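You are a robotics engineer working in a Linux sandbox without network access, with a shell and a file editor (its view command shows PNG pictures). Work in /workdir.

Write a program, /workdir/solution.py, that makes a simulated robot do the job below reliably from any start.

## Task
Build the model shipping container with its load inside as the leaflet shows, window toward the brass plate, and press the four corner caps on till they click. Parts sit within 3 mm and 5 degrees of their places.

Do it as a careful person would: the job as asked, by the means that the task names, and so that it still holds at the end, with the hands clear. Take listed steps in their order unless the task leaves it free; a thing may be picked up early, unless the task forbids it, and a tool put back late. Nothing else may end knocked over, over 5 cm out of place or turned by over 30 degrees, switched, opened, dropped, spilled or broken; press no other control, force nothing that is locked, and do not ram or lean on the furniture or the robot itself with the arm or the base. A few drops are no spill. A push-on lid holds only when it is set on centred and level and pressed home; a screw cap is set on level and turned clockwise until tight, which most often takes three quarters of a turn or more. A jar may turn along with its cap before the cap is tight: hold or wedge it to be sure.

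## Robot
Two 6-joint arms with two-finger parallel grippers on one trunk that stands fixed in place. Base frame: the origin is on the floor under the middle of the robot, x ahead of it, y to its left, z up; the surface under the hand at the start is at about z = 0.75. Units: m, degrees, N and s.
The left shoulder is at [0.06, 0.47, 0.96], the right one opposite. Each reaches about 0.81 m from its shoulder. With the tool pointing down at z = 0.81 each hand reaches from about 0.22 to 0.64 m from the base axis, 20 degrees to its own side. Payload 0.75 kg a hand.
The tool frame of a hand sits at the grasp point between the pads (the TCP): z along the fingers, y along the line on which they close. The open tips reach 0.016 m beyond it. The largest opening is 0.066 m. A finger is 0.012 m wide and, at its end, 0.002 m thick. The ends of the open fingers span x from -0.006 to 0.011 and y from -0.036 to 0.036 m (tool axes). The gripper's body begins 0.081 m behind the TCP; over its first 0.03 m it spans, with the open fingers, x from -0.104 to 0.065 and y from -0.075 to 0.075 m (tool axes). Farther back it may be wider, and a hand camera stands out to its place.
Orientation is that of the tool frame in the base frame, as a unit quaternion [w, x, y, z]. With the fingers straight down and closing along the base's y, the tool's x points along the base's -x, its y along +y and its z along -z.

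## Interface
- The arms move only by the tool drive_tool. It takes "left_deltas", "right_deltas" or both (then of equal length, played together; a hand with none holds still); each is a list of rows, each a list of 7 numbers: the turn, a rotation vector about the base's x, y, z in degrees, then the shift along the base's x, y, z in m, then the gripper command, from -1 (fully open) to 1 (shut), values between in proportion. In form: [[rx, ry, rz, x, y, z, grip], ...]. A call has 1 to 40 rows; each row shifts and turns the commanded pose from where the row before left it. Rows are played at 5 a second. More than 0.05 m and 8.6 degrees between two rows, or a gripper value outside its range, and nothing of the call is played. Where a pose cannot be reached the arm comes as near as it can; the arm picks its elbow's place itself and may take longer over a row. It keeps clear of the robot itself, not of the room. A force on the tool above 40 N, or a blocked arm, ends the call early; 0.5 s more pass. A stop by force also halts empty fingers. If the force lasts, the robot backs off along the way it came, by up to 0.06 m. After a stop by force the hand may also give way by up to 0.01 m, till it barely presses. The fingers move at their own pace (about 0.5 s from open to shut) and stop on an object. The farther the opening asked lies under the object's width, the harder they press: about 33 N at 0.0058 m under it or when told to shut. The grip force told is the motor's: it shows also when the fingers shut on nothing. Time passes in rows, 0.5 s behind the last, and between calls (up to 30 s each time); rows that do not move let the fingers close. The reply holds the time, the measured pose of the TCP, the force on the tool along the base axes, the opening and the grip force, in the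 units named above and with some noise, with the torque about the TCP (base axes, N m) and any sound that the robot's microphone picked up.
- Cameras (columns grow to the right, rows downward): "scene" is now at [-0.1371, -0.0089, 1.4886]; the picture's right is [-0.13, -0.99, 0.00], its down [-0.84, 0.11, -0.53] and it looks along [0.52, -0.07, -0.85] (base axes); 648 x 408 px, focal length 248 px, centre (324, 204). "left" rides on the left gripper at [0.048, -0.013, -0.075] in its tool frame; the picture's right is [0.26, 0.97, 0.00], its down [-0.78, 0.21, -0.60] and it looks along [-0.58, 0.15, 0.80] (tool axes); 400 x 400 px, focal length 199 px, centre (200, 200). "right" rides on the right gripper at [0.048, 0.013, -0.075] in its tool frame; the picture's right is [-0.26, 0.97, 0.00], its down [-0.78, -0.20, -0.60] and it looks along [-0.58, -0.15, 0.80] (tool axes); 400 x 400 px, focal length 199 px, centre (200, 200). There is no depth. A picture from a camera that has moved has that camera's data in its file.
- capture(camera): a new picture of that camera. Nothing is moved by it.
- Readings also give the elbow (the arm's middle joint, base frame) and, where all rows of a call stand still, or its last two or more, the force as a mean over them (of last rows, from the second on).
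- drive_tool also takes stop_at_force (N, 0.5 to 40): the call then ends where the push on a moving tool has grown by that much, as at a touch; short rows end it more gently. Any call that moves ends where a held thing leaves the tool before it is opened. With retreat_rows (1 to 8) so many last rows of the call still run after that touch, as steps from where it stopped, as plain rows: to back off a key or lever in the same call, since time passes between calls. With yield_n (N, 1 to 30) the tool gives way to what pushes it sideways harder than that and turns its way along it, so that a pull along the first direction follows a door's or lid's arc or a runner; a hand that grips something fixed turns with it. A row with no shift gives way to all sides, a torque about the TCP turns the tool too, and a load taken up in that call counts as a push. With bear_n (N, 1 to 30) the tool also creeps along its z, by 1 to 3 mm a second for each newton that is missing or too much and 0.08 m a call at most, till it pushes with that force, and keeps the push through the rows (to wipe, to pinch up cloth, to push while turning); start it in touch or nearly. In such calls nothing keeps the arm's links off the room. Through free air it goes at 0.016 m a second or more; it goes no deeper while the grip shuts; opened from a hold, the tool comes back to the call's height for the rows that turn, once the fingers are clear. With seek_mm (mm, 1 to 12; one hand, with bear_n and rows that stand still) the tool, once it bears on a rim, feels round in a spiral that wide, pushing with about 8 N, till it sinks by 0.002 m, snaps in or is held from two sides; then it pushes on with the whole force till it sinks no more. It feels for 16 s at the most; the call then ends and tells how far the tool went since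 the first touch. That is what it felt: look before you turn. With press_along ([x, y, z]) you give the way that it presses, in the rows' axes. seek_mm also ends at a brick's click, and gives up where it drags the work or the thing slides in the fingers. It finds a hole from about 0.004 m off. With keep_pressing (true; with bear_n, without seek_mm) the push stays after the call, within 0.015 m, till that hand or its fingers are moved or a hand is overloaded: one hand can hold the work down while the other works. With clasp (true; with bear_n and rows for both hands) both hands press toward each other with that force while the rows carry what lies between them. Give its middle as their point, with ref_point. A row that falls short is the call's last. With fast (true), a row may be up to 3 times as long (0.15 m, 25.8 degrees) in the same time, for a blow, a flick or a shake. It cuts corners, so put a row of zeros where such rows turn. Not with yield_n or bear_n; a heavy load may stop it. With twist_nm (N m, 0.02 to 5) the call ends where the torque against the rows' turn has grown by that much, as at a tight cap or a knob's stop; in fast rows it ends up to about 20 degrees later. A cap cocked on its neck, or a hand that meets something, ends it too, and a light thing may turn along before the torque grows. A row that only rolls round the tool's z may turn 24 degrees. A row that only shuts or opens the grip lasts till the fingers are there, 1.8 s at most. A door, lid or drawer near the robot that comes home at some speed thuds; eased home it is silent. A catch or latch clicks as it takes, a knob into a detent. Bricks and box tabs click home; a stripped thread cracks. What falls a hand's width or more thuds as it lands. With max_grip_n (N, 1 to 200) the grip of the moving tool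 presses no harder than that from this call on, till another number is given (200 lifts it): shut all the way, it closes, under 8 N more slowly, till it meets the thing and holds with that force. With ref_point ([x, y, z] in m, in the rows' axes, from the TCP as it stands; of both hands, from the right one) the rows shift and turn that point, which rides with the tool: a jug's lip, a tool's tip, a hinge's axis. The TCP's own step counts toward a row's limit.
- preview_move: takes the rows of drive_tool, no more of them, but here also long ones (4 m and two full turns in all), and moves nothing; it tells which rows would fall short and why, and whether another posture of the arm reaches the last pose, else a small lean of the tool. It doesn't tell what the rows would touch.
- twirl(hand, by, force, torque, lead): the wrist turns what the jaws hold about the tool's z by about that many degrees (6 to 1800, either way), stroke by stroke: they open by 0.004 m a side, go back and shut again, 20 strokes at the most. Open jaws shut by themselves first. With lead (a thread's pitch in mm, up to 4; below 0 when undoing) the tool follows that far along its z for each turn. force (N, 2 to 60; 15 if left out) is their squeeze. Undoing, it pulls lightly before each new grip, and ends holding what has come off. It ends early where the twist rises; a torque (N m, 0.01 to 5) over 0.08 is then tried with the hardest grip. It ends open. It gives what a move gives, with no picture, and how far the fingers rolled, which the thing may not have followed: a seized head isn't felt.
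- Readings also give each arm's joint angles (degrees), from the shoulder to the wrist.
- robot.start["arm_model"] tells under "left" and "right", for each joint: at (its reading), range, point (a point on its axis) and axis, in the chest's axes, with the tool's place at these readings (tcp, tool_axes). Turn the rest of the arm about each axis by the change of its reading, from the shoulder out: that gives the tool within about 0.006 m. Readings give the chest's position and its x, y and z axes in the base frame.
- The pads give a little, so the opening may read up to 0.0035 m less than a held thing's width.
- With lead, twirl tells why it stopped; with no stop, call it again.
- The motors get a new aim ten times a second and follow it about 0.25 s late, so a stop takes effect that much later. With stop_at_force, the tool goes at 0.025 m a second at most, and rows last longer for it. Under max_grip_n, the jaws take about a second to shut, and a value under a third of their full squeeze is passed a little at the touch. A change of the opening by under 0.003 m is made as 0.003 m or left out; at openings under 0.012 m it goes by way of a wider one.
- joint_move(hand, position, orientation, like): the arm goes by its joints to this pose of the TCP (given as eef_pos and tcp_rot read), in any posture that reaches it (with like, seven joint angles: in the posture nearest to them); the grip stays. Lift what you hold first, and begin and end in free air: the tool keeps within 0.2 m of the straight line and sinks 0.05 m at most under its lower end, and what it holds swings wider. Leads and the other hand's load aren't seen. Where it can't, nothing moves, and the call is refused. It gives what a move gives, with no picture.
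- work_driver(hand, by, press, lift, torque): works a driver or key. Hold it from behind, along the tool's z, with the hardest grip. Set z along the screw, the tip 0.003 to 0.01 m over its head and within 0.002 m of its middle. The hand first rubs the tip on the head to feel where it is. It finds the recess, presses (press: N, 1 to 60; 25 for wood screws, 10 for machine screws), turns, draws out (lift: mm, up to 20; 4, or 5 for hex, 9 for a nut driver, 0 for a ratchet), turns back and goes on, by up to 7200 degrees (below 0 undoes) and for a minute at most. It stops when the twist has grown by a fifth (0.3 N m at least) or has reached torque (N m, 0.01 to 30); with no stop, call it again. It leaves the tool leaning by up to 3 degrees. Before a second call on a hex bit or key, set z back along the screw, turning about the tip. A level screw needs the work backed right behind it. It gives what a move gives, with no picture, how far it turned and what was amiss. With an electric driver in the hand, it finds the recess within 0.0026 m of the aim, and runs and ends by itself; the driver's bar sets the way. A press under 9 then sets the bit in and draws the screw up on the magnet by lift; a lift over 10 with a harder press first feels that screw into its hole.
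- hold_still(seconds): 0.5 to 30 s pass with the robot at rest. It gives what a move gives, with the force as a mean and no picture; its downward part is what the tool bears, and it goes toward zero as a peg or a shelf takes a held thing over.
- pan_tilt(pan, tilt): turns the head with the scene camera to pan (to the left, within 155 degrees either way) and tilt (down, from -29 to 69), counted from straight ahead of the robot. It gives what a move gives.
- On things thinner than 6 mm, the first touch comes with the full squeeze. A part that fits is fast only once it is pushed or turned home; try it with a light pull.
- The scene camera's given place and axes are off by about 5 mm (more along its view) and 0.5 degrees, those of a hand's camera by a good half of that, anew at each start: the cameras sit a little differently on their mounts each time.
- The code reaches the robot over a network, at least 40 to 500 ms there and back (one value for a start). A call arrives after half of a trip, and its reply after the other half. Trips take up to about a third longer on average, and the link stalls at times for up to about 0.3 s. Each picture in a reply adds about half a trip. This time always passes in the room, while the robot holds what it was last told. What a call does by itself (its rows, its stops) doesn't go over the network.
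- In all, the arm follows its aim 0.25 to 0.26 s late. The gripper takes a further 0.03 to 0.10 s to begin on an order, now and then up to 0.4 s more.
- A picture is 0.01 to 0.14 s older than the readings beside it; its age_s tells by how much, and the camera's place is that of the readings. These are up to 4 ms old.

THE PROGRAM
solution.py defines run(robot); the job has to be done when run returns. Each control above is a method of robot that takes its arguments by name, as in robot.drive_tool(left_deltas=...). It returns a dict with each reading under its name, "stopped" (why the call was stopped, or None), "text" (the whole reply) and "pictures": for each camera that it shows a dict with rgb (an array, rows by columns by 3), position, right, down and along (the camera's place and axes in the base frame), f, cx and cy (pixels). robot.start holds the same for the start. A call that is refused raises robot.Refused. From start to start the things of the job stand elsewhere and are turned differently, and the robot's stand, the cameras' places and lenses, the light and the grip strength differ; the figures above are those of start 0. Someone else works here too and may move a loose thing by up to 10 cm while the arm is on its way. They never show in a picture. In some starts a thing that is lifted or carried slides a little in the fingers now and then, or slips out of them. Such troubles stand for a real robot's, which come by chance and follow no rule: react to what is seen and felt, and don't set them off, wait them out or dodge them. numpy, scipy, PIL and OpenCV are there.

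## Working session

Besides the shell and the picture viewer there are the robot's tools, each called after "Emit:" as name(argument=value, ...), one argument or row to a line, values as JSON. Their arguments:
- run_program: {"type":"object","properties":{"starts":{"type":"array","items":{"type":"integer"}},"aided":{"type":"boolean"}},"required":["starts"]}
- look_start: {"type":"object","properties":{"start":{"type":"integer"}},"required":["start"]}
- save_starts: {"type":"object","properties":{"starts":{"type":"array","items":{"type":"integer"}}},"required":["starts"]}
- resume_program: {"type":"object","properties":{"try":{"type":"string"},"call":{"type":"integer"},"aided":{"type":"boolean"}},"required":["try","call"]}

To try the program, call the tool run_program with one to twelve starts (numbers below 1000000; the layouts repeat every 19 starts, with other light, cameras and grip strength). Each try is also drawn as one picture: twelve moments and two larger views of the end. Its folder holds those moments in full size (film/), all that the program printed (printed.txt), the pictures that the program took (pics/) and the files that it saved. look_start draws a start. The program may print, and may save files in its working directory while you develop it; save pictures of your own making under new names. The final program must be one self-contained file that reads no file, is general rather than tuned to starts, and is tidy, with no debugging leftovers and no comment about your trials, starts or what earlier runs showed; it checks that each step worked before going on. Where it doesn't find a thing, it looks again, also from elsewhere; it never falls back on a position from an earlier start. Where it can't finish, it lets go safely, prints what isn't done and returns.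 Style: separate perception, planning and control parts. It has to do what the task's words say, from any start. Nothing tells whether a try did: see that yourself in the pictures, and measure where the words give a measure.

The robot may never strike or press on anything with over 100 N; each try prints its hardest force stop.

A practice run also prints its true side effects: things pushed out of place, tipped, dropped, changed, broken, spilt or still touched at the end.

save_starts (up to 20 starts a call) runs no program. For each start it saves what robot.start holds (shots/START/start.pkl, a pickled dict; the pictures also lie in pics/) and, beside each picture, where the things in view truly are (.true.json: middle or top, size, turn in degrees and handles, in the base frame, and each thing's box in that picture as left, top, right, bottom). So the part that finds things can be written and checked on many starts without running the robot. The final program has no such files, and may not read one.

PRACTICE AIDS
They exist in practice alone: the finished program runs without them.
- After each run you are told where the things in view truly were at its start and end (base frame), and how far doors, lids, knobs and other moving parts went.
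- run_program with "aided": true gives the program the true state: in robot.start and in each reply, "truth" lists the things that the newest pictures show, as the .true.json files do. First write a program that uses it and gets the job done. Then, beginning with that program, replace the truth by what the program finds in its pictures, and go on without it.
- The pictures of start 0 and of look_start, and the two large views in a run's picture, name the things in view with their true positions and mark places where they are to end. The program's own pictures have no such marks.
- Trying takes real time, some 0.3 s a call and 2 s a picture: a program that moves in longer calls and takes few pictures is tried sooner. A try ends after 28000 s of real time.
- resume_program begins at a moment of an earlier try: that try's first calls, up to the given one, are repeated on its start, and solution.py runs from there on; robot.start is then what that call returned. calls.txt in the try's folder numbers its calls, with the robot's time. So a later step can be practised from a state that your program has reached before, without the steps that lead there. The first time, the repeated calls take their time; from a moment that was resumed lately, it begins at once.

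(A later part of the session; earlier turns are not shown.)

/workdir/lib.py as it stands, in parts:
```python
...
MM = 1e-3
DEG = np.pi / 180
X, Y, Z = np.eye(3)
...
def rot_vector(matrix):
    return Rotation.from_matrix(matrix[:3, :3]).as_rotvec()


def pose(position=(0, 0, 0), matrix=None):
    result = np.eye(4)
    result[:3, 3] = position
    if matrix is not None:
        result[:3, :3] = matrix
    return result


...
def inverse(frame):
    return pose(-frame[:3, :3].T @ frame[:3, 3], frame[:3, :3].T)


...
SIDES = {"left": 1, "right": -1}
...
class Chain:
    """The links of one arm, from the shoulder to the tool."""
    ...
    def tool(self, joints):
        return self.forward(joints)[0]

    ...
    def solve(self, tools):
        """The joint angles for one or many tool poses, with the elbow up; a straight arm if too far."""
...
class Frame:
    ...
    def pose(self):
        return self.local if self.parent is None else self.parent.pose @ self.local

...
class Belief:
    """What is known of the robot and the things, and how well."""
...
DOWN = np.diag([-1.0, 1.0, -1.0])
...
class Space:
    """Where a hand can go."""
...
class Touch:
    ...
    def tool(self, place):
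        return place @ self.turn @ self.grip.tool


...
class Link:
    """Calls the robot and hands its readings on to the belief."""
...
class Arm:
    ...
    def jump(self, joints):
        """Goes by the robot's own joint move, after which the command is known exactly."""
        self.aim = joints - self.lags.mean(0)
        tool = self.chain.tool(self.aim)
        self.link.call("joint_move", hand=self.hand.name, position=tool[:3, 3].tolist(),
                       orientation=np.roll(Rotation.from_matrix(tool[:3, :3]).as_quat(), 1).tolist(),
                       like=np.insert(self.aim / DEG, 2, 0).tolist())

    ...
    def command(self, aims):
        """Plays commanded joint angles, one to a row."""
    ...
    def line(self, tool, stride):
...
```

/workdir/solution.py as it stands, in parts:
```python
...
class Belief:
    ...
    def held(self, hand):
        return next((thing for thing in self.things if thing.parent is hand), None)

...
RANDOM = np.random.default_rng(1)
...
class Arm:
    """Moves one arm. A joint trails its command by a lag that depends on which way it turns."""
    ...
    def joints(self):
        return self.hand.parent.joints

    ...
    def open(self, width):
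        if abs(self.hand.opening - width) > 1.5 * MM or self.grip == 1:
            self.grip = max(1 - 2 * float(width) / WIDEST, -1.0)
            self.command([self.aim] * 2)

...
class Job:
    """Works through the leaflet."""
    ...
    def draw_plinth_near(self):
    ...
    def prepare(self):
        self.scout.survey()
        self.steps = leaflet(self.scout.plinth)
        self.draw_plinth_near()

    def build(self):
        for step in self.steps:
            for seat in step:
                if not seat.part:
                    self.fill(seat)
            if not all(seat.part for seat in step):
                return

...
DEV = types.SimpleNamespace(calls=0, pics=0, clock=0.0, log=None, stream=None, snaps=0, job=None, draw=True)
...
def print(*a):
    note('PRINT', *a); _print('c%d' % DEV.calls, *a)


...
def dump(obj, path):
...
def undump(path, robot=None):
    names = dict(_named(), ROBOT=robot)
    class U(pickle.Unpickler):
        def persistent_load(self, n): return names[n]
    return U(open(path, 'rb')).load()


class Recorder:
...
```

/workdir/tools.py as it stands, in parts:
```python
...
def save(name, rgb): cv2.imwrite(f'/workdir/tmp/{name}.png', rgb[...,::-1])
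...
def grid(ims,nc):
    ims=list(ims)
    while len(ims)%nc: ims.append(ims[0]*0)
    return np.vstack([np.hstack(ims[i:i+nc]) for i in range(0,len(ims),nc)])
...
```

```bash
cd /workdir && grep -v "saw\|joints allow\|SNAP\|moved?" runs/014_start0/log.txt | cut -c1-200 | awk '{n=substr($1,2)+0} n>205 && n<745' | grep -v "settled" ; grep "calib" runs/014_start4/log.txt
```

```text
c211 p51 t436  shut 42.800
c222 p53 t458  dip bin 0 [0. 0. 0. 0. 0. 0.] [-0.19 -0.    0.22  0.95 -1.49 -1.9 ]
c231 p54 t472  dip bin 1 [-0.    -0.    -0.026 -0.077  0.043 -0.   ] [ 0.156  0.029 -0.195  0.22  -0.577 -0.746]
c236 p55 t479  dip bin 2 [ 0.    -0.     0.054  0.092  0.45   0.   ] [ 0.01 -0.04  0.21  0.19 -0.59 -1.05]
c252 p60 t502  dip bin 3 [ 0.    -0.     0.064 -0.141  0.539 -0.   ] [ 0.48 -0.15  0.09  0.9  -0.13 -0.11]
c273 p64 t532  dip bin 4 [ 0.    -0.    -0.214 -0.244  0.572 -0.   ] [-0.3   0.07  0.21  0.92 -1.16 -4.38]
c275 p64 t538  lower bin 0 [ 0.37  0.2   0.13 -0.69  1.63  2.81]
c276 p64 t540  lower bin 4 [ 0.13  0.14 -0.1  -0.34  0.27  1.41]
c277 p64 t542  lower bin 8 [ 0.148  0.149  0.006 -0.543  0.654 -0.298]
c280 p65 t546  seat bin [ 0.8   0.12 -0.02 -0.86  1.26 -0.02] 0.329
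c280 p65 t546  === FILL marble block [0.    0.    0.029]
c280 p65 t546  plan marble block right 0.039 [ 0.464 -0.421  0.785] True
c285 p66 t559  shut 35.400
c292 p68 t575  dip marble block 0 [0. 0. 0. 0. 0. 0.] [-0.48 -0.36 -0.04  0.96 -1.07 -4.07]
c293 p68 t577  lower marble block 0 [ 0.195  0.209  0.008 -0.498  0.591 -0.58 ]
c296 p69 t581  seat marble block [ 0.227 -0.084 -0.024 -0.118  0.726 -0.069] 0.028
c296 p69 t581  === FILL drum [0.064 0.    0.029]
c296 p69 t581  plan drum right 0.000 [ 0.378 -0.243  0.786] True
c303 p70 t596  shut 34.300
c312 p72 t613  dip drum 0 [0. 0. 0. 0. 0. 0.] [-0.43 -0.37  0.05  0.7  -1.43 -3.38]
c313 p72 t616  lower drum 0 [ 0.27  0.15  0.05 -0.32  0.45  0.89]
c316 p73 t620  seat drum [-0.099  0.393 -0.123 -0.794  0.497  0.5  ] 0.652
c316 p73 t620  === FILL bin [-0.064  0.     0.058]
c316 p73 t620  plan bin left 0.016 [0.346 0.206 0.778] True
c325 p74 t641  shut 42.800
c335 p77 t659  dip bin 0 [0. 0. 0. 0. 0. 0.] [ 0.05  0.69 -0.03 -1.38 -0.09 -4.05]
c336 p77 t661  lower bin 0 [-0.15 -0.09 -0.09  1.27  0.49 -0.77]
c339 p78 t665  seat bin [ 0.55  0.15 -0.38  0.18  1.7  -1.  ] -0.736
c339 p78 t665  === FILL post [-0.113 -0.043  0.023]
c339 p78 t665  plan post left 0.021 [0.46 0.3  0.8 ] True
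c346 p79 t680  shut 17.200
c364 p82 t710  dip post 0 [0. 0. 0. 0. 0. 0.] [-0.1   0.44  0.06 -1.22  0.01 -1.8 ]
c368 p83 t716  dip post 1 [ 0.    -0.    -0.171  0.374 -0.084 -0.   ] [-0.3   0.4  -0.15  0.17 -0.4  -3.15]
c369 p83 t719  lower post 0 [-0.15  0.23 -0.14  0.19  0.42 64.74]
c370 p83 t722  lower post 0 [-0.06  0.2   0.01  0.18  0.47 35.04]
c371 p83 t725  lower post 0 [-0.21  0.17  0.02 -0.11 -0.14  3.84]
c372 p83 t727  lower post 0 [-0.102  0.06  -0.005  0.084  0.123 -0.655]
c375 p84 t731  seat post [ 0.05 -0.06 -0.57 -0.46 -0.15  1.57] 1.590
c375 p84 t731  === FILL post [-0.113  0.043  0.023]
c375 p84 t731  plan post left 0.023 [0.46 0.36 0.8 ] True
c382 p85 t745  shut 17.200
c406 p88 t785  dip post 0 [0. 0. 0. 0. 0. 0.] [-1.34  2.53 -0.   -1.17 -0.78 -1.77]
c428 p90 t820  dip post 1 [-0.    -0.    -0.178  0.17   0.224  0.   ] [-2.26  2.28 -0.18  0.31  0.45 -2.23]
c429 p90 t823  lower post 0 [-0.01  0.03 -0.12 -0.12  0.57 67.13]
c430 p90 t826  lower post 0 [-0.04 -0.12 -0.08 -0.38  0.35 40.39]
c431 p90 t829  lower post 0 [-0.1   0.19 -0.22 -0.05  0.67 13.37]
c432 p90 t831  lower post 0 [-0.09  0.04 -0.11  0.05  0.71  1.65]
c433 p90 t833  lower post 4 [ 0.043  0.238 -0.098 -0.174  0.762 -0.637]
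c436 p91 t837  seat post [ 0.192  0.004  0.56   0.133  0.652 -0.608] -0.578
c436 p91 t837  === FILL post [ 0.113 -0.043  0.023]
c436 p91 t837  plan post right 0.024 [ 0.51 -0.38  0.8 ] True
c445 p92 t856  shut 17.200
c455 p94 t874  dip post 0 [0. 0. 0. 0. 0. 0.] [-0.73 -0.02  0.35  0.82 -0.45 -3.95]
c456 p94 t877  lower post 0 [ 0.04  0.18 -0.06 -0.47  0.66 65.65]
c457 p94 t880  lower post 0 [ 0.06  0.13 -0.17 -0.43  0.84 36.04]
c458 p94 t883  lower post 0 [ 0.06  0.1   0.14 -0.36  0.86  5.84]
c459 p94 t886  lower post 0 [ 0.11  0.05  0.15 -0.14  1.1  -0.75]
c462 p95 t889  seat post [ 0.08 -0.31  0.21  0.13  0.96 -0.87] -0.812
c462 p95 t889  === FILL post [0.113 0.043 0.023]
c462 p95 t889  plan post right 0.035 [ 0.51 -0.45  0.8 ] True
c469 p96 t904  shut 17.300
c480 p98 t924  dip post 0 [0. 0. 0. 0. 0. 0.] [ 0.11  0.24  0.48 -0.34 -0.54 -2.18]
c481 p98 t928  lower post 0 [ 0.06  0.16  0.03 -0.65  0.22 67.82]
c482 p98 t930  lower post 0 [-0.04  0.08 -0.37 -0.13 -0.32 38.53]
c483 p98 t933  lower post 0 [-0.    0.09 -0.08 -0.39  0.41  8.34]
c484 p98 t936  lower post 0 [ 0.026  0.061 -0.175 -0.226  0.317 -0.073]
c487 p99 t939  seat post [ 0.012 -0.247  0.73  -0.19   0.175 -0.761] -0.721
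c487 p99 t939  === FILL short wall [-0.113  0.     0.023]
c487 p99 t939  plan short wall left 0.236 [0.46  0.169 0.796] True
c498 p100 t964  shut 3.000
c526 p106 t1012  dip short wall 0 [0. 0. 0. 0. 0. 0.] [ 0.56  0.33 -0.01  0.23  1.07 -5.44]
c528 p106 t1020  lower short wall 0 [ 0.   -0.1  -0.07  0.38 -0.54 51.33]
c529 p106 t1024  lower short wall 0 [-0.09  0.17  0.17  0.44 -0.28 22.58]
c530 p106 t1026  lower short wall 0 [-0.2  -0.08  0.07  0.54 -0.57  1.4 ]
c531 p106 t1028  lower short wall 4 [-0.31 -0.11  0.07  0.58 -0.69  1.4 ]
c532 p106 t1030  lower short wall 8 [-0.2   0.01  0.1   0.08 -0.26  1.51]
c533 p106 t1032  lower short wall 12 [-0.21 -0.03 -0.03  0.22 -0.7   1.41]
c536 p107 t1036  seat short wall [-0.31 -0.16  0.17  0.77 -0.93  0.18] 0.295
c536 p107 t1036  === FILL long wall [0.    0.043 0.023]
c536 p107 t1036  plan long wall right 0.845 [ 0.61  -0.352  0.796] True
c545 p108 t1056  shut 3.000
c559 p112 t1083  dip long wall 0 [0. 0. 0. 0. 0. 0.] [-0.51 -0.15  0.31 -0.04 -0.65 -5.55]
c561 p112 t1091  lower long wall 0 [-0.12 -0.03  0.09 -0.2   0.57 49.8 ]
c562 p112 t1094  lower long wall 0 [-0.39 -0.1   0.29  0.19 -0.74 18.37]
c563 p112 t1097  lower long wall 0 [ 0.09  0.3   0.09 -1.27  0.89  0.76]
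c566 p113 t1100  seat long wall [-0.38 -0.06  0.07 -1.63  0.14  0.56] 0.690
c566 p113 t1100  === FILL window [ 0.    -0.043  0.023]
c566 p113 t1100  plan window right 0.261 [ 0.559 -0.353  0.797] True
c575 p114 t1118  shut 3.200
c589 p118 t1146  dip window 0 [0. 0. 0. 0. 0. 0.] [-0.25  0.46 -0.22  0.49  0.61 -1.77]
c602 p122 t1162  dip window 1 [ 0.    -0.     0.033  0.029 -0.101  0.   ] [ 0.24  0.12  0.09 -0.11 -0.11 -5.23]
c604 p122 t1170  lower window 0 [-0.02  0.04 -0.33 -0.32 -0.06 50.45]
c605 p122 t1174  lower window 0 [-0.13 -0.06 -0.17  0.63 -0.82 21.59]
c606 p122 t1176  lower window 0 [0.2  0.05 0.02 0.5  0.17 1.03]
c607 p122 t1178  lower window 4 [ 0.16  0.1  -0.09  0.47  0.21  1.01]
c608 p122 t1180  lower window 8 [-0.06  0.1  -0.16  0.28  0.26  0.92]
c611 p123 t1184  seat window [-0.56   0.065  0.003 -0.245 -0.191 -0.09 ] 0.051
c611 p123 t1184  === FILL door [0.113 0.    0.023]
c611 p123 t1184  plan door right 0.156 [ 0.509 -0.278  0.796] True
c620 p124 t1202  shut 2.800
c640 p130 t1237  dip door 0 [0. 0. 0. 0. 0. 0.] [-0.05 -0.05 -0.02 -0.53 -0.39 -5.05]
c642 p130 t1246  lower door 0 [ 0.08  0.23 -0.01 -0.96  0.09 47.57]
c643 p130 t1249  lower door 0 [ 0.09  0.22 -0.02 -0.65 -0.24 15.17]
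c644 p130 t1251  lower door 0 [ 0.25 -0.13 -0.01  0.9   1.04  0.28]
c647 p131 t1256  seat door [ 0.69 -0.19  0.06  1.2   0.9  -0.25] -0.105
c647 p131 t1256  === FILL roof [0.    0.    0.108]
c647 p131 t1256  plan roof left 0.584 [0.567 0.25  0.774] True
c657 p132 t1277  shut 19.300
c676 p138 t1309  dip roof 0 [0. 0. 0. 0. 0. 0.] [-1.32  0.3   0.18 -0.78 -0.24 -6.84]
c678 p138 t1316  lower roof 0 [-0.162 -0.245  0.205  0.3    0.704  0.54 ]
c681 p139 t1321  seat roof [ 0.348 -0.137  0.091 -0.036  0.268  0.505] 1.113
c681 p139 t1321  === FILL cap [-0.113 -0.043  0.112]
c681 p139 t1321  plan cap right 1.144 [ 0.393 -0.328  0.769] True
c691 p140 t1343  shut 15.800
c715 p143 t1385  dip cap 0 [0. 0. 0. 0. 0. 0.] [ 1.14  0.83 -0.06  0.09 -0.62 -5.83]
c716 p143 t1388  press 0 [ 0.24  0.42  0.09 -0.03 -0.11  2.08] 0
c717 p143 t1390  press 5 [ 0.15  0.07  0.02 -0.06  0.01  1.59] 0
c718 p143 t1392  REPLY drive_tool None heard: snap
c718 p143 t1392  press 10 [ 0.04  0.32 -0.11 -0.1   0.16  0.98] 0
c719 p143 t1394  press 15 [ 0.02  0.1   0.04 -0.18  0.31  0.88] 0
c720 p143 t1396  press 20 [ 0.19   0.274  0.09  -0.161  0.245  0.471] 0
c721 p143 t1398  press 25 [0.256 0.335 0.041 0.014 0.197 0.157] 0
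c722 p143 t1400  press 30 [ 0.14 -0.04 -0.05  0.56 -0.47 -3.04] 0
c723 p143 t1403  PRINT Trouble: the cap does not click.
c724 p143 t1406  REPLY drive_tool stopped in row 11 (right hand): the arm was blocked (hand on something outside); the commanded pose is now the measured one stops so far: 1 | stopped in row 11 (right
c725 p143 t1407  REPLY joint_move None stops so far: 1
c728 p144 t1417  lower cap 0 [-0.09 -0.39  0.19  2.77 -1.28  0.14]
c729 p144 t1418  REPLY drive_tool None stops so far: 1
c730 p144 t1420  plan cap right 1.690 [ 0.308 -0.531  0.757] True
c732 p144 t1426  REPLY drive_tool None stops so far: 1
c734 p145 t1429  REPLY drive_tool None stops so far: 1
c735 p145 t1430  REPLY drive_tool None stops so far: 1
c736 p145 t1432  REPLY drive_tool None stops so far: 1
c736 p145 t1432  shut 15.800
c737 p145 t1434  REPLY drive_tool None stops so far: 1
c738 p145 t1442  REPLY drive_tool None stops so far: 1
c739 p146 t1442  PRINT Trouble: the model is not where it was.
c740 p146 t1451  REPLY drive_tool None stops so far: 1
c742 p147 t1454  REPLY drive_tool None stops so far: 1
c742 p147 t1454  lower cap 0 [-0.063  0.131 -0.254  0.212  0.4   -0.712]
c743 p147 t1455  REPLY drive_tool None stops so far: 1
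c744 p147 t1458  REPLY drive_tool None stops so far: 1
c744 p147 t1458  plan cap right 1.648 [ 0.309 -0.53   0.757] True
c49 p23 t116  calib left [-0.93 -0.02  0.04  2.56  1.57  1.66] [0.84 0.44 1.28] mount [-0.23  0.03 -0.05  0.63  1.46 -2.94] sd [0.032 0.207 0.275 0.346 0.205 0.201]
c49 p23 t116  calib right [ 0.47  0.11  0.26 -1.18  0.46  0.13] [ 0.93 -0.8   1.91] mount [ 0.07 -0.11 -0.05 -2.54 -4.05  5.03] sd [0.035 0.206 0.276 0.335 0.281 0.295]
```

```bash
cd /workdir && grep -v "saw\|joints allow\|SNAP\|moved?\|drag\|found" runs/014_start4/log.txt | cut -c1-170 | awk '{n=substr($1,2)+0} n>40 && n<720' | grep -v "settled" | head -90
```

```text
c49 p23 t116  brass -10.869
c49 p23 t116  calib left [-0.93 -0.02  0.04  2.56  1.57  1.66] [0.84 0.44 1.28] mount [-0.23  0.03 -0.05  0.63  1.46 -2.94] sd [0.032 0.207 0.275 0.346 0.205 0.201]
c49 p23 t116  calib right [ 0.47  0.11  0.26 -1.18  0.46  0.13] [ 0.93 -0.8   1.91] mount [ 0.07 -0.11 -0.05 -2.54 -4.05  5.03] sd [0.035 0.206 0.276 0.335 0.281 0.295]
c49 p23 t116  slide 18.139 [(np.float64(3.585253354294367), np.int64(35), array([ 0.34329696, -0.02262237, -1.64313611]))]
c58 p24 t150  shut 5.900
c71 p25 t180  slide 3.203 [(np.float64(2.266177823299973), np.int64(163), array([ 0.3566573 , -0.04748746, -1.62867883]))]
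c78 p26 t202  shut 5.900
c91 p27 t230  slide 0.956 []
c91 p27 t230  plinth at [[ 0.36 -0.05 -1.68]]
c91 p27 t230  === FILL pallet [-0.064  0.     0.018]
c91 p27 t230  plan pallet left 0.718 [0.409 0.345 0.77 ] True
c98 p28 t249  shut 49.200
c111 p31 t277  dip pallet 0 [0. 0. 0. 0. 0. 0.] [ 0.62 -0.78 -0.17 -0.3  -0.47 -1.3 ]
c133 p33 t317  dip pallet 1 [-0.     0.     0.306  0.223  0.127  0.   ] [ 1.28 -1.16  0.18 -0.34 -0.28 -1.47]
c154 p35 t355  dip pallet 2 [ 0.    -0.    -0.308  0.13   0.485 -0.   ] [ 0.17 -0.4  -0.4   0.07  0.12 -4.55]
c155 p35 t358  lower pallet 0 [ 0.057 -0.001  0.019 -0.205  0.007 -0.007]
c158 p36 t362  seat pallet [ 0.21   0.066 -0.062 -0.235  0.224 -0.506] -0.386
c158 p36 t362  === FILL pallet [0.    0.    0.018]
c158 p36 t362  plan pallet left 1.264 [0.52  0.139 0.77 ] True
c166 p37 t380  shut 49.200
c177 p39 t405  dip pallet 0 [0. 0. 0. 0. 0. 0.] [ 0.2   0.04 -0.02 -0.26 -0.37 -2.03]
c178 p39 t407  lower pallet 0 [-0.039 -0.111 -0.105 -0.259 -0.399  0.132]
c181 p40 t411  seat pallet [-0.017  0.351 -0.056 -0.353 -0.29  -0.176] -0.016
c181 p40 t411  === FILL pallet [0.064 0.    0.018]
c181 p40 t411  plan pallet right 0.718 [ 0.435 -0.259  0.77 ] True
c188 p41 t432  shut 49.200
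c197 p43 t454  dip pallet 0 [0. 0. 0. 0. 0. 0.] [-0.62 -0.3   0.1  -0.13  0.4  -2.2 ]
c198 p43 t456  lower pallet 0 [ 0.082  0.041 -0.018 -0.502  0.486 -0.383]
c201 p44 t461  seat pallet [ 0.285  0.08  -0.071 -0.608  0.635 -0.193] -0.034
c201 p44 t461  === FILL bin [-0.064  0.     0.029]
c201 p44 t461  plan bin left 0.080 [0.34  0.15  0.778] True
c207 p45 t479  shut 42.900
c214 p47 t496  dip bin 0 [0. 0. 0. 0. 0. 0.] [-0.36  0.2  -0.12 -0.7  -1.04 -3.01]
c215 p47 t498  lower bin 0 [-0.03 -0.08  0.04  0.44 -0.17 -0.86]
c218 p48 t502  seat bin [-0.384  0.237 -0.002  0.452  0.615 -0.41 ] -0.174
c218 p48 t502  === FILL marble block [0.    0.    0.029]
c218 p48 t502  plan marble block right 0.026 [ 0.435 -0.433  0.785] True
c225 p49 t522  shut 35.500
c241 p52 t555  dip marble block 0 [0. 0. 0. 0. 0. 0.] [-0.66 -0.05  0.31  0.99  0.08 -4.82]
c242 p52 t558  lower marble block 0 [ 0.06  0.09 -0.   -0.17  0.81 -0.7 ]
c245 p53 t562  seat marble block [ 0.21  0.55 -0.28 -0.91  0.5  -0.21] 0.028
c245 p53 t562  === FILL drum [0.064 0.    0.029]
c249 p55 t575  plan drum right 2.640 [ 0.275 -0.246  0.768] True
c257 p56 t593  shut 34.800
c282 p59 t645  dip drum 0 [0. 0. 0. 0. 0. 0.] [ 0.16 -0.37  0.4  -3.71  3.88  0.82]
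c304 p61 t686  dip drum 1 [ 0.    -0.    -0.148  0.055 -0.024  0.   ] [ 0.64  0.11 -0.39 -3.4   3.57  0.62]
c326 p63 t727  dip drum 2 [-0.    -0.     0.013 -0.033 -0.043 -0.   ] [-0.08 -0.61  0.39 -1.64  3.16 -0.09]
c352 p68 t776  dip drum 3 [-0.     0.     0.213 -0.02  -0.18   0.   ] [-0.04 -0.25  0.57 -3.75  4.86  1.4 ]
c376 p72 t819  dip drum 4 [-0.     0.    -0.184 -0.01   0.004  0.   ] [-0.91 -0.83  0.41 -3.18  4.19  1.36]
c400 p76 t864  dip drum 5 [-0.    -0.    -0.031  0.079 -0.087  0.   ] [ 0.29  0.09  0.44 -4.83  5.49  1.2 ]
c424 p80 t908  dip drum 6 [ 0.    -0.     0.495  0.072 -0.055 -0.   ] [ 0.16  0.52  0.25 -4.88  6.29  1.38]
c448 p84 t952  dip drum 7 [ 0.    -0.     0.5    0.164 -0.099  0.   ] [ 0.56  0.66  0.48 -6.75  6.72  1.44]
c472 p88 t1000  dip drum 8 [-0.     0.    -0.429 -0.026  0.025 -0.   ] [ 0.83  0.91 -0.07 -5.8   6.49  1.04]
c496 p92 t1048  dip drum 9 [ 0.     0.     0.214 -0.032 -0.074  0.   ] [ 0.53  0.52  0.32 -6.92  6.7   1.36]
c498 p92 t1053  PRINT Trouble: the drum does not go in.
c501 p93 t1065  lower drum 0 [ 0.72 -0.64  0.38  4.99  4.63  1.02]
c502 p93 t1067  lower drum 4 [ 0.5  -0.54  0.24  4.6   4.3   0.96]
c504 p93 t1072  plan drum right 0.002 [ 0.45  -0.421  0.786] True
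c514 p94 t1099  shut 34.800
c538 p97 t1152  dip drum 0 [0. 0. 0. 0. 0. 0.] [-0.73 -0.53  0.03 -4.86  4.38  0.83]
c560 p99 t1196  dip drum 1 [ 0.    -0.     0.062 -0.103  0.117  0.   ] [ 0.26  0.55  0.1  -6.31  3.3   0.59]
c582 p101 t1243  dip drum 2 [ 0.    -0.    -0.044  0.038  0.036  0.   ] [ 0.19  0.47  0.07 -6.67  4.19  0.31]
c608 p106 t1296  dip drum 3 [0.    0.    0.051 0.119 0.117 0.   ] [ 0.12  0.14 -0.13 -5.8   4.77  0.2 ]
c632 p110 t1343  dip drum 4 [ 0.     0.     0.108 -0.125  0.005 -0.   ] [-0.42 -0.26  0.17 -6.04  4.05  1.84]
c656 p114 t1389  dip drum 5 [ 0.    -0.    -0.154 -0.042 -0.02   0.   ] [ 0.44  0.69 -0.17 -8.4   6.   -0.25]
c680 p118 t1438  dip drum 6 [ 0.    -0.     0.25   0.14   0.074  0.   ] [ 0.25  0.5   0.27 -8.23  5.66 -2.82]
c682 p118 t1445  lower drum 0 [ 0.6   0.77 -0.21 -6.47  4.95  1.98]
c683 p118 t1448  lower drum 4 [ 0.47  0.95  0.27 -6.94  4.29  1.97]
c684 p118 t1450  lower drum 8 [ 0.29  0.26  0.13 -3.92  3.15  1.85]
c685 p118 t1452  lower drum 12 [ 0.37  0.54 -0.02 -4.84  3.72  1.92]
c692 p121 t1468  seat drum [ 4.64  9.37 -0.42 -4.79  3.77  3.61] 7.883
c692 p121 t1468  PRINT Trouble: the drum does not sit right.
c692 p121 t1468  plan drum right 0.006 [ 0.36 -0.11  0.81] True
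c702 p122 t1498  shut 34.800
```

```bash
cd /workdir && cat > rp.py <<'EOF'
"""replay a recorded run through the solution.py that made it (or another file)"""
import os; os.environ['OMP_NUM_THREADS']='1'
import pickle, sys, numpy as np, cv2, importlib.util
np.set_printoptions(suppress=True,linewidth=220,precision=2)
def stream(run):
    out=[]; f=open(f'/workdir/runs/{run}/stream.pkl','rb')
    while True:
        try: out.append(pickle.load(f))
        except EOFError: return out
def load(path):
    spec=importlib.util.spec_from_file_location('sol',path); m=importlib.util.module_from_spec(spec); sys.modules['sol']=m; spec.loader.exec_module(m); m.DEV.draw=False; return m
class Done(BaseException): pass
def pic(p): return dict(p,rgb=cv2.imdecode(p['rgb'],-1))
class Replay:
    class Refused(Exception): pass
    def __init__(self,S,m,until=10**9): self.S={s[0]:s for s in S}; self.m=m; self.start=S[0][3]; self.until=until
    def __getattr__(self,control):
        def call(**kw):
            n=self.m.DEV.calls
            if n>self.until or n not in self.S: raise Done()
            _,c,k,r,t=self.S[n]
            if c!=control: print('diverged at',n,c,control); raise Done()
            return dict(r,pictures={a:pic(p) for a,p in r['pictures'].items()})
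        return call
def play(run,m,snap=None,until=10**9,log=None):
    S=stream(run); robot=m.Recorder(Replay(S,m,until)); m.DEV.log=log; m.snapshot=lambda job:None
    try:
        if snap:
            job,m.DEV.calls,m.DEV.pics,m.RANDOM.bit_generator.state=m.undump(f'/workdir/runs/{run}/snap/{snap:04d}.pkl',robot); m.DEV.job=job
            if not any(s.part for st in job.steps for s in st) and snap==min(int(f[:4]) for f in os.listdir(f'/workdir/runs/{run}/snap')): job.draw_plinth_near()
        else:
            job=m.DEV.job=m.Job(robot); job.prepare()
        job.build()
    except Done: pass
    return job
EOF
cp solution.py runs/014_start0/sol.py; cp solution.py runs/014_start4/sol.py; ls runs/014_start0 | head -20
cat > f1.py <<'EOF'
from rp import *
run=sys.argv[1]; m=load(f'runs/{run}/sol.py'); rec=[]
_f=m.Arm.follow
def follow(self,path,force=None,relax=True):
    q0=self.joints.copy(); aim0=self.aim.copy(); lags=self.lags.copy(); c=m.DEV.calls
    _f(self,path,force,relax)
    rec.append(dict(c=c+1,hand=self.hand.name,q0=q0,aim0=aim0,lags=lags,path=np.array(path),force=force,q1=self.joints.copy(),who=sys._getframe(1).f_code.co_name,aim1=self.aim.copy(),held=getattr(getattr(m.DEV.job.belief.held(self.hand),'kind',None),'name',None)))
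m.Arm.follow=follow
play(run,m,until=int(sys.argv[2])); pickle.dump(rec,open(f'tmp/fol_{run}.pkl','wb')); print(len(rec))
EOF
(python f1.py 014_start0 722 | tail -2) & (python f1.py 014_start4 1000 | tail -2); wait
```

```text
calls.txt
film
film.png
log.txt
ov
pics
printed.txt
snap
sol.py
solution.py
stream.pkl
512
c942 Trouble: the drum does not go in.
790
```

```bash
cd /workdir && rm runs/014*/sol.py; sed -i "s#/sol.py#/solution.py#" f1.py; cat > f2.py <<'EOF'
from rp import *
D=np.pi/180
R=pickle.load(open(f'tmp/fol_{sys.argv[1]}.pkl','rb'))
for r in R:
    if int(sys.argv[2])<=r['c']<=int(sys.argv[3]):
        print(r['c'],r['hand'][0],r['who'][:6].ljust(6),'F' if r['force'] is not None else ' ',len(r['path']),'step',(r['path'][-1]-r['q0'])/D,'err',(r['q1']-r['path'][-1])/D,'lag',r['lags'][:,1]/D, r['lags'][:,2]/D, r['lags'][:,4]/D)
EOF
python f2.py 014_start4 257 304; python f2.py 014_start0 118 160
```

```text
258 r straig F 6 step [-0.   -3.36  0.67 -0.03  2.51  0.98] err [-0.01  0.14 -0.14 -0.04 -0.15 -0.07] lag [0.51 1.88] [-0.12  0.56] [-0.3   0.17]
259 r travel   41 step [  7.09  10.13 -36.07   6.28   9.34 202.93] err [ 0.07  0.37 -0.51 -0.46  0.4   0.17] lag [0.51 1.88] [-0.12  0.56] [-0.3   0.17]
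262 r straig   4 step [ 0.12  0.56  1.75  0.03 -2.97 -1.16] err [ 0.06  0.34 -0.41  0.01 -0.01 -0.17] lag [0.66 1.93] [-0.12  0.56] [-0.24  0.33]
263 r trim     1 step [-0.06  0.    0.    0.    0.33  0.13] err [-0.03  0.02 -0.77 -0.09  0.72  0.22] lag [0.8  1.98] [-0.12  0.56] [-0.24  0.33]
264 r trim     1 step [0.1  0.34 0.   0.   0.   0.26] err [ 0.02  0.27 -0.53 -0.01  0.08  0.24] lag [0.8  1.98] [-0.12  0.56] [-0.08  0.4 ]
265 r trim     1 step [0.   0.   0.   0.   0.44 0.  ] err [-0.03 -0.01 -0.11  0.01 -0.31 -0.  ] lag [0.91 2.02] [-0.12  0.56] [-0.08  0.4 ]
266 r trim     1 step [ 0.    0.    0.    0.    0.49 -0.2 ] err [ 0.02 -0.03 -0.27 -0.1   0.01  0.1 ] lag [0.91 2.02] [-0.12  0.56] [-0.2   0.36]
267 r trim     1 step [0.07 0.32 0.   0.   0.   0.41] err [-0.01 -0.06 -0.41 -0.05  0.16 -0.  ] lag [0.91 2.02] [-0.12  0.56] [-0.19  0.36]
269 r trim     1 step [ 0.    0.26  0.    0.    0.33 -0.23] err [ 0.01 -0.16 -0.36 -0.16  0.13  0.12] lag [0.89 2.01] [-0.12  0.56] [-0.19  0.36]
270 r trim     1 step [0.   0.38 0.   0.17 0.19 0.  ] err [-0.01 -0.02 -0.65 -0.1   0.3   0.17] lag [0.82 1.99] [-0.12  0.56] [-0.14  0.38]
271 r trim     1 step [ 0.   -1.04  2.4   0.   -1.86 -0.66] err [-0.01  0.57 -0.59 -0.03 -0.09  0.02] lag [0.81 1.99] [-0.12  0.56] [-0.08  0.42]
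272 r trim     1 step [ 0.   -0.22  0.    0.    0.58 -0.13] err [ 0.02  0.13 -0.59 -0.07  0.2   0.2 ] lag [0.89 2.19] [-0.12  0.56] [-0.09  0.39]
273 r trim     1 step [0.   0.24 0.   0.16 0.33 0.25] err [ 0.01  0.2  -0.82 -0.06  0.35  0.2 ] lag [0.91 2.24] [-0.12  0.56] [-0.08  0.42]
274 r trim     1 step [ 0.    0.    0.46  0.    0.   -0.32] err [ 0.01  0.02 -0.58 -0.11  0.21  0.15] lag [0.94 2.27] [-0.12  0.56] [-0.08  0.42]
276 r trim     1 step [ 0.   -1.05  2.33  0.   -1.77 -0.45] err [-0.    0.29 -0.64 -0.08  0.14  0.26] lag [0.94 2.27] [-0.12  0.56] [-0.08  0.42]
277 r trim     1 step [0.07 0.   0.   0.   0.41 0.  ] err [ 0.07 -0.   -0.5  -0.1   0.18  0.15] lag [0.94 2.39] [-0.12  0.56] [-0.08  0.42]
278 r trim     1 step [0.   0.34 0.   0.   0.21 0.15] err [ 0.   -0.12 -0.63 -0.08  0.07 -0.06] lag [0.94 2.39] [-0.12  0.56] [-0.08  0.42]
279 r trim     1 step [0.   0.49 0.   0.   0.51 0.  ] err [ 0.   -0.07 -0.5   0.02  0.11  0.03] lag [0.9  2.37] [-0.12  0.56] [-0.08  0.42]
280 r trim     1 step [0.   0.38 0.   0.   0.34 0.  ] err [-0.01 -0.04 -0.46 -0.01  0.18  0.17] lag [0.87 2.36] [-0.12  0.56] [-0.08  0.42]
281 r trim     1 step [ 0.   -1.09  2.36  0.   -1.89 -0.42] err [-0.02  0.63 -0.9  -0.01  0.02  0.18] lag [0.85 2.35] [-0.12  0.56] [-0.08  0.42]
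282 r swing  F 3 step [0.   0.67 0.   0.   0.   0.  ] err [ 0.01 -0.4  -0.56  0.01  0.15  0.  ] lag [0.93 2.55] [-0.12  0.56] [-0.08  0.42]
283 r swing    3 step [ 0.   -0.27  0.    0.    0.    0.  ] err [-0.01  0.2  -0.44 -0.11 -0.12  0.11] lag [0.93 2.55] [-0.12  0.56] [-0.08  0.42]
284 r straig   3 step [-0.21 -1.72  3.66  0.5  -1.64 -0.81] err [ 0.1   0.13 -0.43 -0.17 -0.2   0.02] lag [0.94 2.63] [-0.12  0.56] [-0.08  0.42]
285 r trim     1 step [0.   0.   0.   0.   0.6  0.32] err [-0.01 -0.03 -0.4  -0.02  0.07  0.07] lag [0.94 2.64] [-0.12  0.56] [-0.11  0.34]
286 r trim     1 step [ 0.    0.35  0.    0.    0.27 -0.21] err [-0.01 -0.01 -0.49  0.    0.31 -0.1 ] lag [0.94 2.64] [-0.12  0.56] [-0.08  0.35]
287 r trim     1 step [0.   0.32 0.   0.   0.16 0.  ] err [ 0.   -0.22 -0.52  0.01  0.23  0.2 ] lag [0.94 2.64] [-0.12  0.56] [-0.08  0.4 ]
288 r trim     1 step [0.   0.53 0.   0.   0.25 0.  ] err [ 0.01 -0.03 -0.43 -0.05  0.16  0.12] lag [0.85 2.61] [-0.12  0.56] [-0.08  0.42]
289 r trim     1 step [ 0.48  0.    0.   -0.88  0.    0.77] err [ 0.2  -0.07 -0.52 -0.25  0.04  0.13] lag [0.84 2.61] [-0.12  0.56] [-0.08  0.42]
291 r trim     1 step [-0.51  0.    0.71  0.78  0.   -0.47] err [-0.03 -0.   -0.48 -0.03 -0.02  0.2 ] lag [0.84 2.61] [-0.12  0.56] [-0.08  0.42]
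292 r trim     1 step [ 0.    0.    0.51  0.    0.   -0.49] err [-0.    0.01 -0.61 -0.12 -0.03  0.17] lag [0.84 2.61] [-0.12  0.56] [-0.08  0.42]
293 r trim     1 step [0.   0.   0.63 0.19 0.   0.  ] err [ 0.04 -0.   -0.68 -0.16  0.08  0.14] lag [0.84 2.61] [-0.12  0.56] [-0.08  0.42]
294 r trim     1 step [ 0.    0.    0.61  0.    0.   -0.3 ] err [-0.02 -0.04 -0.42 -0.06 -0.07  0.27] lag [0.84 2.61] [-0.12  0.56] [-0.08  0.42]
295 r trim     1 step [0.   0.35 0.   0.21 0.41 0.12] err [-0.01  0.01 -0.48 -0.1   0.07  0.27] lag [0.84 2.61] [-0.12  0.56] [-0.08  0.42]
296 r trim     1 step [ 0.   -1.16  2.38  0.   -1.79 -0.81] err [ 0.    0.43 -0.73 -0.1  -0.12  0.  ] lag [0.84 2.61] [-0.12  0.56] [-0.08  0.42]
298 r trim     1 step [0.   0.   0.   0.   0.75 0.  ] err [ 0.01 -0.14 -0.35  0.01  0.    0.22] lag [0.91 2.64] [-0.12  0.56] [-0.09  0.38]
299 r trim     1 step [ 0.    0.43  0.    0.    0.27 -0.12] err [-0.06  0.21 -0.6   0.03  0.35  0.11] lag [0.91 2.64] [-0.12  0.56] [-0.09  0.38]
300 r trim     1 step [ 0.39  0.    0.   -0.62  0.    0.67] err [ 0.02 -0.07 -0.54 -0.14  0.02  0.21] lag [0.94 2.64] [-0.12  0.56] [-0.08  0.42]
301 r trim     1 step [ 0.   -1.01  2.32  0.   -1.6  -0.73] err [-0.01  0.35 -0.72 -0.14  0.02  0.15] lag [0.94 2.64] [-0.12  0.56] [-0.08  0.42]
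302 r trim     1 step [0.   0.   0.   0.22 0.67 0.14] err [-0.01 -0.02 -0.71 -0.12 -0.12  0.21] lag [0.94 2.64] [-0.12  0.56] [-0.08  0.42]
303 r straig   3 step [-0.4  -0.96  2.8   0.9  -1.71 -1.22] err [ 0.08  0.23 -0.78 -0.15 -0.05  0.36] lag [0.94 2.64] [-0.12  0.56] [-0.12  0.41]
304 r swing  F 3 step [0.   0.86 0.   0.   0.   0.  ] err [ 0.01 -0.41 -0.5  -0.03  0.14  0.19] lag [0.94 2.64] [-0.12  0.56] [-0.13  0.39]
118 l travel   39 step [  1.74  26.2  -52.23   4.58  34.77 179.8 ] err [-0.15 -0.2   0.19  0.09 -0.02  0.42] lag [-0.11  1.64] [0.01 0.61] [-0.08  0.42]
121 l straig   5 step [ 0.18  0.49  2.06 -0.23 -3.13 -1.01] err [-0.    0.39  0.45 -0.06 -0.45  0.12] lag [-0.19  1.61] [0.04 0.69] [-0.08  0.42]
122 l straig   3 step [ 0.01 -0.36 -0.51  0.06  0.5  -0.11] err [-0.02  0.04  0.1   0.14  0.12 -0.07] lag [-0.04  1.67] [0.22 0.76] [-0.15  0.24]
123 l trim     1 step [ 0.    0.    0.    0.   -0.27  0.14] err [-0.02 -0.03  0.39  0.03 -0.33  0.18] lag [-0.03  1.68] [0.24 0.8 ] [-0.1   0.25]
124 l trim     1 step [ 0.   -0.24  0.    0.    0.   -0.21] err [-0.02  0.15  0.81  0.05 -0.6   0.09] lag [-0.03  1.68] [0.24 0.8 ] [-0.15  0.12]
125 l straig   3 step [ 0.06  0.09 -1.33 -0.22  1.11 -0.12] err [-0.01  0.13  0.44  0.04 -0.12 -0.1 ] lag [-0.01  1.74] [0.24 0.8 ] [-0.15  0.12]
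126 l trim     1 step [ 0.   -0.36  0.    0.   -0.23  0.11] err [ 0.02  0.19  0.49  0.1  -0.23  0.18] lag [0.04 1.76] [0.31 0.97] [-0.2  0.1]
128 l trim     1 step [ 0.   -0.45  0.    0.    0.    0.  ] err [ 0.04  0.02  0.37  0.03 -0.36  0.07] lag [0.07 1.84] [0.31 0.97] [-0.23  0.08]
129 l trim     1 step [ 0.   -0.19  0.   -0.23  0.   -0.11] err [-0.01  0.16 -0.14  0.12  0.22  0.11] lag [0.07 1.85] [0.31 0.97] [-0.23  0.08]
130 l trim     1 step [ 0.    0.    0.    0.   -0.21  0.  ] err [-0.01 -0.03  0.    0.03  0.19 -0.01] lag [0.1  1.91] [0.31 0.97] [-0.23  0.08]
131 l trim     1 step [ 0.    0.    0.    0.   -0.17  0.  ] err [-0.    0.02 -0.12 -0.    0.18 -0.01] lag [0.1  1.91] [0.31 0.97] [-0.2   0.15]
133 l swing  F 3 step [0.   0.73 0.   0.   0.   0.  ] err [-0.04 -0.34  0.74  0.09 -0.86 -0.02] lag [0.1  1.91] [0.31 0.97] [-0.18  0.22]
134 l straig F 3 step [ 0.1   0.6  -0.92 -0.29  0.36 -0.  ] err [ 0.07 -0.41  0.58 -0.15 -0.18 -0.11] lag [0.1  1.91] [0.31 0.97] [-0.18  0.22]
136 l straig   6 step [ 0.02 -2.63 -2.53 -0.02  5.15 -0.36] err [-0.01  0.34 -0.05  0.04 -0.03  0.03] lag [0.1  1.91] [0.31 0.97] [-0.18  0.22]
138 l travel   44 step [ -35.03  -42.6    79.51   22.5   -47.44 -271.48] err [-0.01 -0.34 -0.33 -0.25  0.25  0.17] lag [0.15 2.05] [0.3  0.95] [-0.19  0.22]
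142 l straig   6 step [ 0.09  5.42  1.4   2.25 -6.12 -2.89] err [-0.03 -0.25 -0.19 -0.21  0.13  0.44] lag [0.01 2.  ] [0.16 0.9 ] [-0.15  0.32]
143 l straig   3 step [ 0.03  0.88  0.24  0.48 -0.72 -0.82] err [-0.03  0.   -0.12 -0.17  0.02  0.12] lag [-0.09  1.96] [0.09 0.87] [-0.13  0.37]
145 l straig F 6 step [-0.   -3.5  -0.54 -1.37  3.8   1.93] err [-0.12 -0.77  0.09 -0.13 -0.08 -0.02] lag [-0.09  1.96] [0.04 0.86] [-0.13  0.38]
146 l travel   23 step [ 34.19  32.32 -60.34 -14.31  12.8   90.58] err [-0.03  0.37 -0.23  0.08  0.73  0.02] lag [-0.09  1.96] [0.04 0.86] [-0.13  0.38]
148 l straig   4 step [-0.05  1.11  0.76  0.28 -2.98 -0.46] err [-0.07  0.15  0.29  0.19  0.16 -0.25] lag [0.06 2.01] [-0.06  0.82] [-0.08  0.42]
149 l trim     1 step [ 0.   -0.29  0.    0.   -0.46  0.1 ] err [ 0.03 -0.06  0.22  0.01  0.23  0.08] lag [0.12 2.04] [0.06 0.86] [-0.08  0.42]
150 l trim     1 step [ 0.    0.    0.    0.   -0.51 -0.13] err [-0.03 -0.05  0.05 -0.27 -0.06  0.13] lag [0.11 2.01] [0.06 0.86] [-0.08  0.42]
151 l trim     1 step [ 0.    0.    0.    0.33  0.   -0.15] err [-0.01 -0.01 -0.01  0.09  0.07  0.08] lag [0.11 2.01] [0.06 0.86] [-0.08  0.4 ]
153 l swing  F 3 step [0.   0.73 0.   0.   0.   0.  ] err [ 0.03 -0.3  -0.06 -0.05  0.22 -0.16] lag [0.11 2.01] [0.06 0.86] [-0.08  0.4 ]
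154 l swing    3 step [ 0.  -0.4  0.   0.   0.   0. ] err [ 0.    0.31  0.11 -0.06  0.01 -0.03] lag [0.11 2.01] [0.06 0.86] [-0.08  0.4 ]
155 l trim     1 step [ 0.   -0.25  0.    0.   -0.35  0.25] err [-0.02 -0.29  0.46 -0.26 -0.43  0.07] lag [0.16 2.14] [0.06 0.86] [-0.08  0.4 ]
156 l trim     1 step [0.   0.   0.   0.28 0.   0.  ] err [-0.01 -0.03  0.04  0.08 -0.01 -0.1 ] lag [0.11 2.02] [0.06 0.86] [-0.15  0.23]
158 l swing  F 3 step [0.  0.7 0.  0.  0.  0. ] err [ 0.01 -0.34 -0.07 -0.09  0.33 -0.14] lag [0.11 2.02] [0.06 0.86] [-0.15  0.23]
159 l swing    3 step [ 0.   -0.36  0.    0.    0.    0.  ] err [-0.03  0.34 -0.06 -0.02  0.2  -0.05] lag [0.11 2.02] [0.06 0.86] [-0.15  0.23]
160 l trim     1 step [ 0.   -0.19  0.    0.   -0.5   0.  ] err [ 0.01 -0.01  0.15 -0.16  0.19 -0.1 ] lag [0.17 2.16] [0.06 0.86] [-0.15  0.23]
```

```bash
cd /workdir && cat > plot.py <<'EOF'
import numpy as np, cv2
COL=[(220,30,30),(30,30,220),(20,150,20),(200,120,0),(150,0,150),(0,150,150)]
def scatter(series,title='',w=500,h=300,xl=None,yl=None):
    im=np.full((h,w,3),255,np.uint8); X=np.concatenate([s[0] for s in series]); Y=np.concatenate([s[1] for s in series])
    xl=xl or (X.min(),X.max()+1e-9); yl=yl or (Y.min(),Y.max()+1e-9)
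    fx=lambda x:int(40+(x-xl[0])/(xl[1]-xl[0])*(w-50)); fy=lambda y:int(h-20-(y-yl[0])/(yl[1]-yl[0])*(h-40))
    for t in np.linspace(*xl,6): cv2.line(im,(fx(t),20),(fx(t),h-20),(225,)*3); cv2.putText(im,'%.3g'%t,(fx(t)-14,h-5),0,.35,(0,0,0))
    for t in np.linspace(*yl,7): cv2.line(im,(40,fy(t)),(w-10,fy(t)),(225,)*3); cv2.putText(im,'%.3g'%t,(2,fy(t)+4),0,.35,(0,0,0))
    for s,c in zip(series,COL):
        for x,y in zip(*s): cv2.circle(im,(fx(x),fy(y)),2,c,-1)
    cv2.putText(im,title,(45,14),0,.45,(0,0,0)); return im
EOF
cat > f3.py <<'EOF'
from rp import *; from plot import *; from tools import grid,save
D=np.pi/180; ims=[]
for run in ('014_start0','014_start4'):
  R=pickle.load(open(f'tmp/fol_{run}.pkl','rb'))
  for h in ('left','right'):
    r=[x for x in R if x['hand']==h and x['force'] is None]
    q=np.array([x['q1'] for x in r])/D; e=q-np.array([x['path'][-1]-x['lags'].mean(0) for x in r])/D; c=np.array([x['c'] for x in r]); st=np.array([x['path'][-1]-x['path'][max(-4,-len(x['path']))] if len(x['path'])>1 else x['path'][-1]-x['q0'] for x in r])/D
    # lag against the aim that drove the move
    half=np.array([(x['lags'][1]-x['lags'][0])/2 for x in r])/D; lag=e-np.sign(st)*half
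    for j,xx,n in ((2,q[:,2],'q2'),(2,c,'call'),(4,q[:,2],'q2')):
        ims.append(scatter([(xx[s],lag[s,j]) for s in (st[:,j]>.02,st[:,j]<-.02,np.abs(st[:,j])<=.02)],f'{run} {h} lag{j} vs {n} (red +, blue -, green 0)',w=450,h=240,yl=(-1.5,1.5)))
save('a',grid(ims,3))
import lib
for run in ('014_start0','014_start4'):
  S=stream(run)
  for h in ('left','right'):
    ch=lib.Chain(lib.SIDES[h]); d=np.array([np.array(s[3][h+'_eef_pos'])-ch.tool(np.delete(s[3][h+'_joint angles'],2)*D)[:3,3] for s in S if h+'_eef_pos' in s[3]])*1e3
    print(run,h,d.mean(0),d.std(0))
EOF
python f3.py
```

```text
014_start0 left [-0.29  0.07  0.35] [0.22 0.26 0.31]
014_start0 right [-0.33 -0.06  0.34] [0.27 0.26 0.3 ]
014_start4 left [-0.08  0.34  0.3 ] [0.32 0.35 0.4 ]
014_start4 right [-0.2  -0.18  0.42] [0.27 0.26 0.32]
```

View /workdir/tmp/a.png

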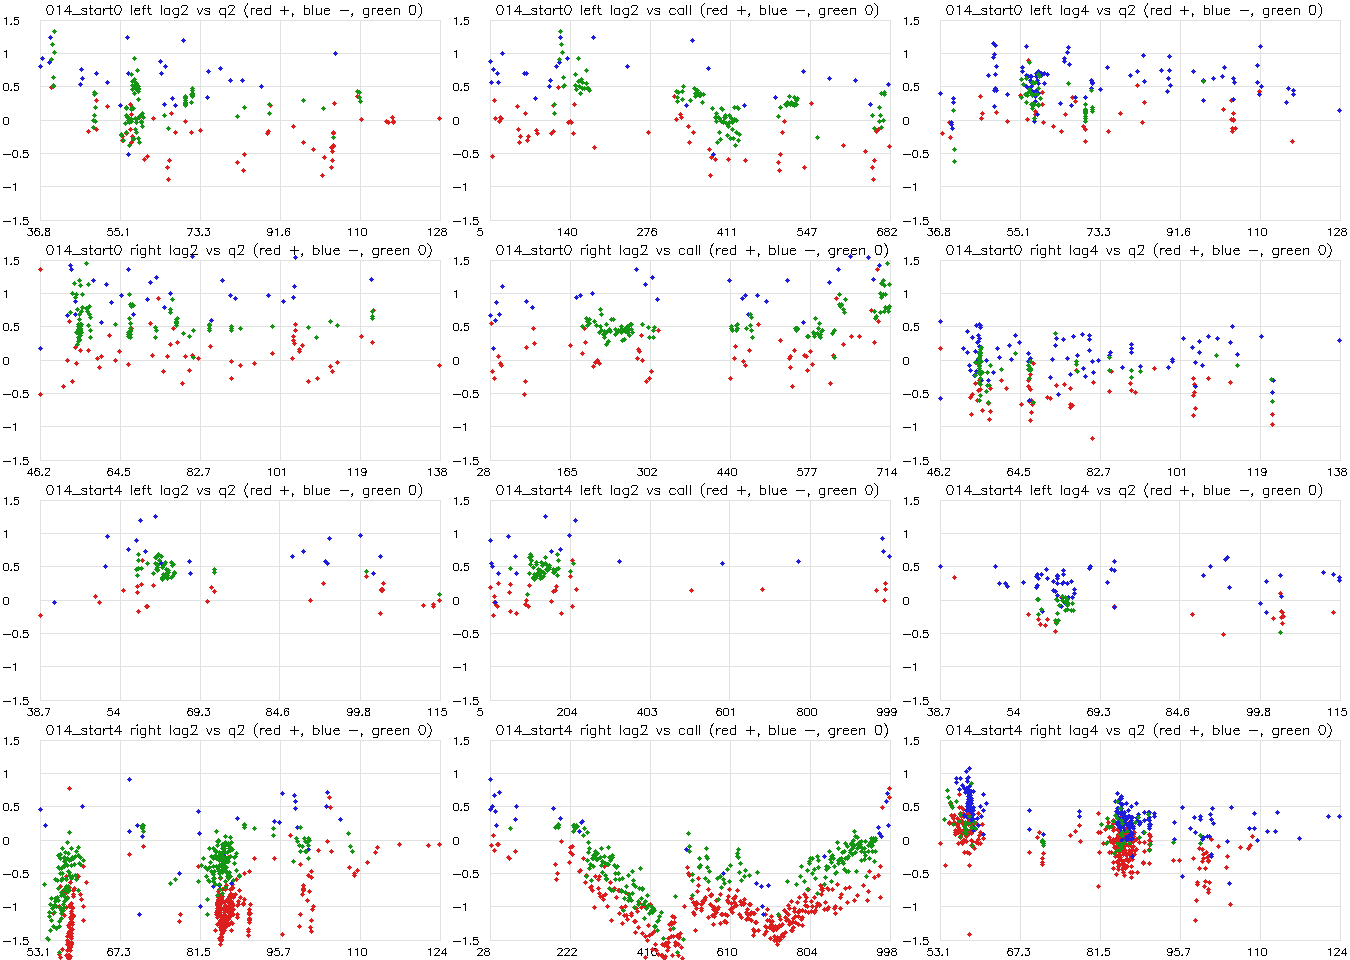

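```bash
cd /workdir && cp solution.py tmp/sol_014.py && cat lib.py > solution.py && cat >> solution.py <<'EOF'


def run(robot):
    np.set_printoptions(precision=2, suppress=True, linewidth=200)
    B = Belief(); L = Link(robot, B); H = B.hands['right']; A = Arm(L, Space(B), H); C = A.chain
    q = C.solve(pose((0.42, -0.2, 0.98), DOWN)); A.jump(q); base = A.aim.copy()
    def measure(tag, n=1):
        for _ in range(n):
            A.command([base - 3 * DEG, base - 3 * DEG, base - 1.5 * DEG, base - .5 * DEG, base, base])
            t = C.tool(A.joints); b = C.tool(base)
            print(tag, (A.joints - base) / DEG, rot_vector(t @ inverse(b)) / DEG, (t - b)[:3, 3] / MM)
    def rows(r):
        for i in range(0, len(r), 40): L.call('drive_tool', right_deltas=[list(map(float, x)) + [-1] for x in r[i:i + 40]])
    measure('start', 4)
    for tag, v in (('rz.04', [0, 0, .04, 0, 0, 0]), ('rz.14', [0, 0, .14, 0, 0, 0]), ('y.04', [0, 0, 0, 0, .00004, 0]), ('y.14', [0, 0, 0, 0, .00014, 0]), ('y.4', [0, 0, 0, 0, .0004, 0])):
        v = np.array(v); rows([v] * 39 + [-39 * v]); measure(tag)
    rng = np.random.default_rng(0)
    for k in range(3):
        for i in range(12):
            A.command([base + rng.normal(size=6) * .7 * DEG for _ in range(3)])
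        measure('calls', 2)
    for k in range(3):
        A.command([base + rng.normal(size=6) * .7 * DEG for _ in range(40)]); measure('rows', 2)
    A.jump(q); measure('jumped', 3)
    for i in range(15): rows([np.zeros(6)])
    measure('zeros', 2)
EOF
```

```text
(no output)
```

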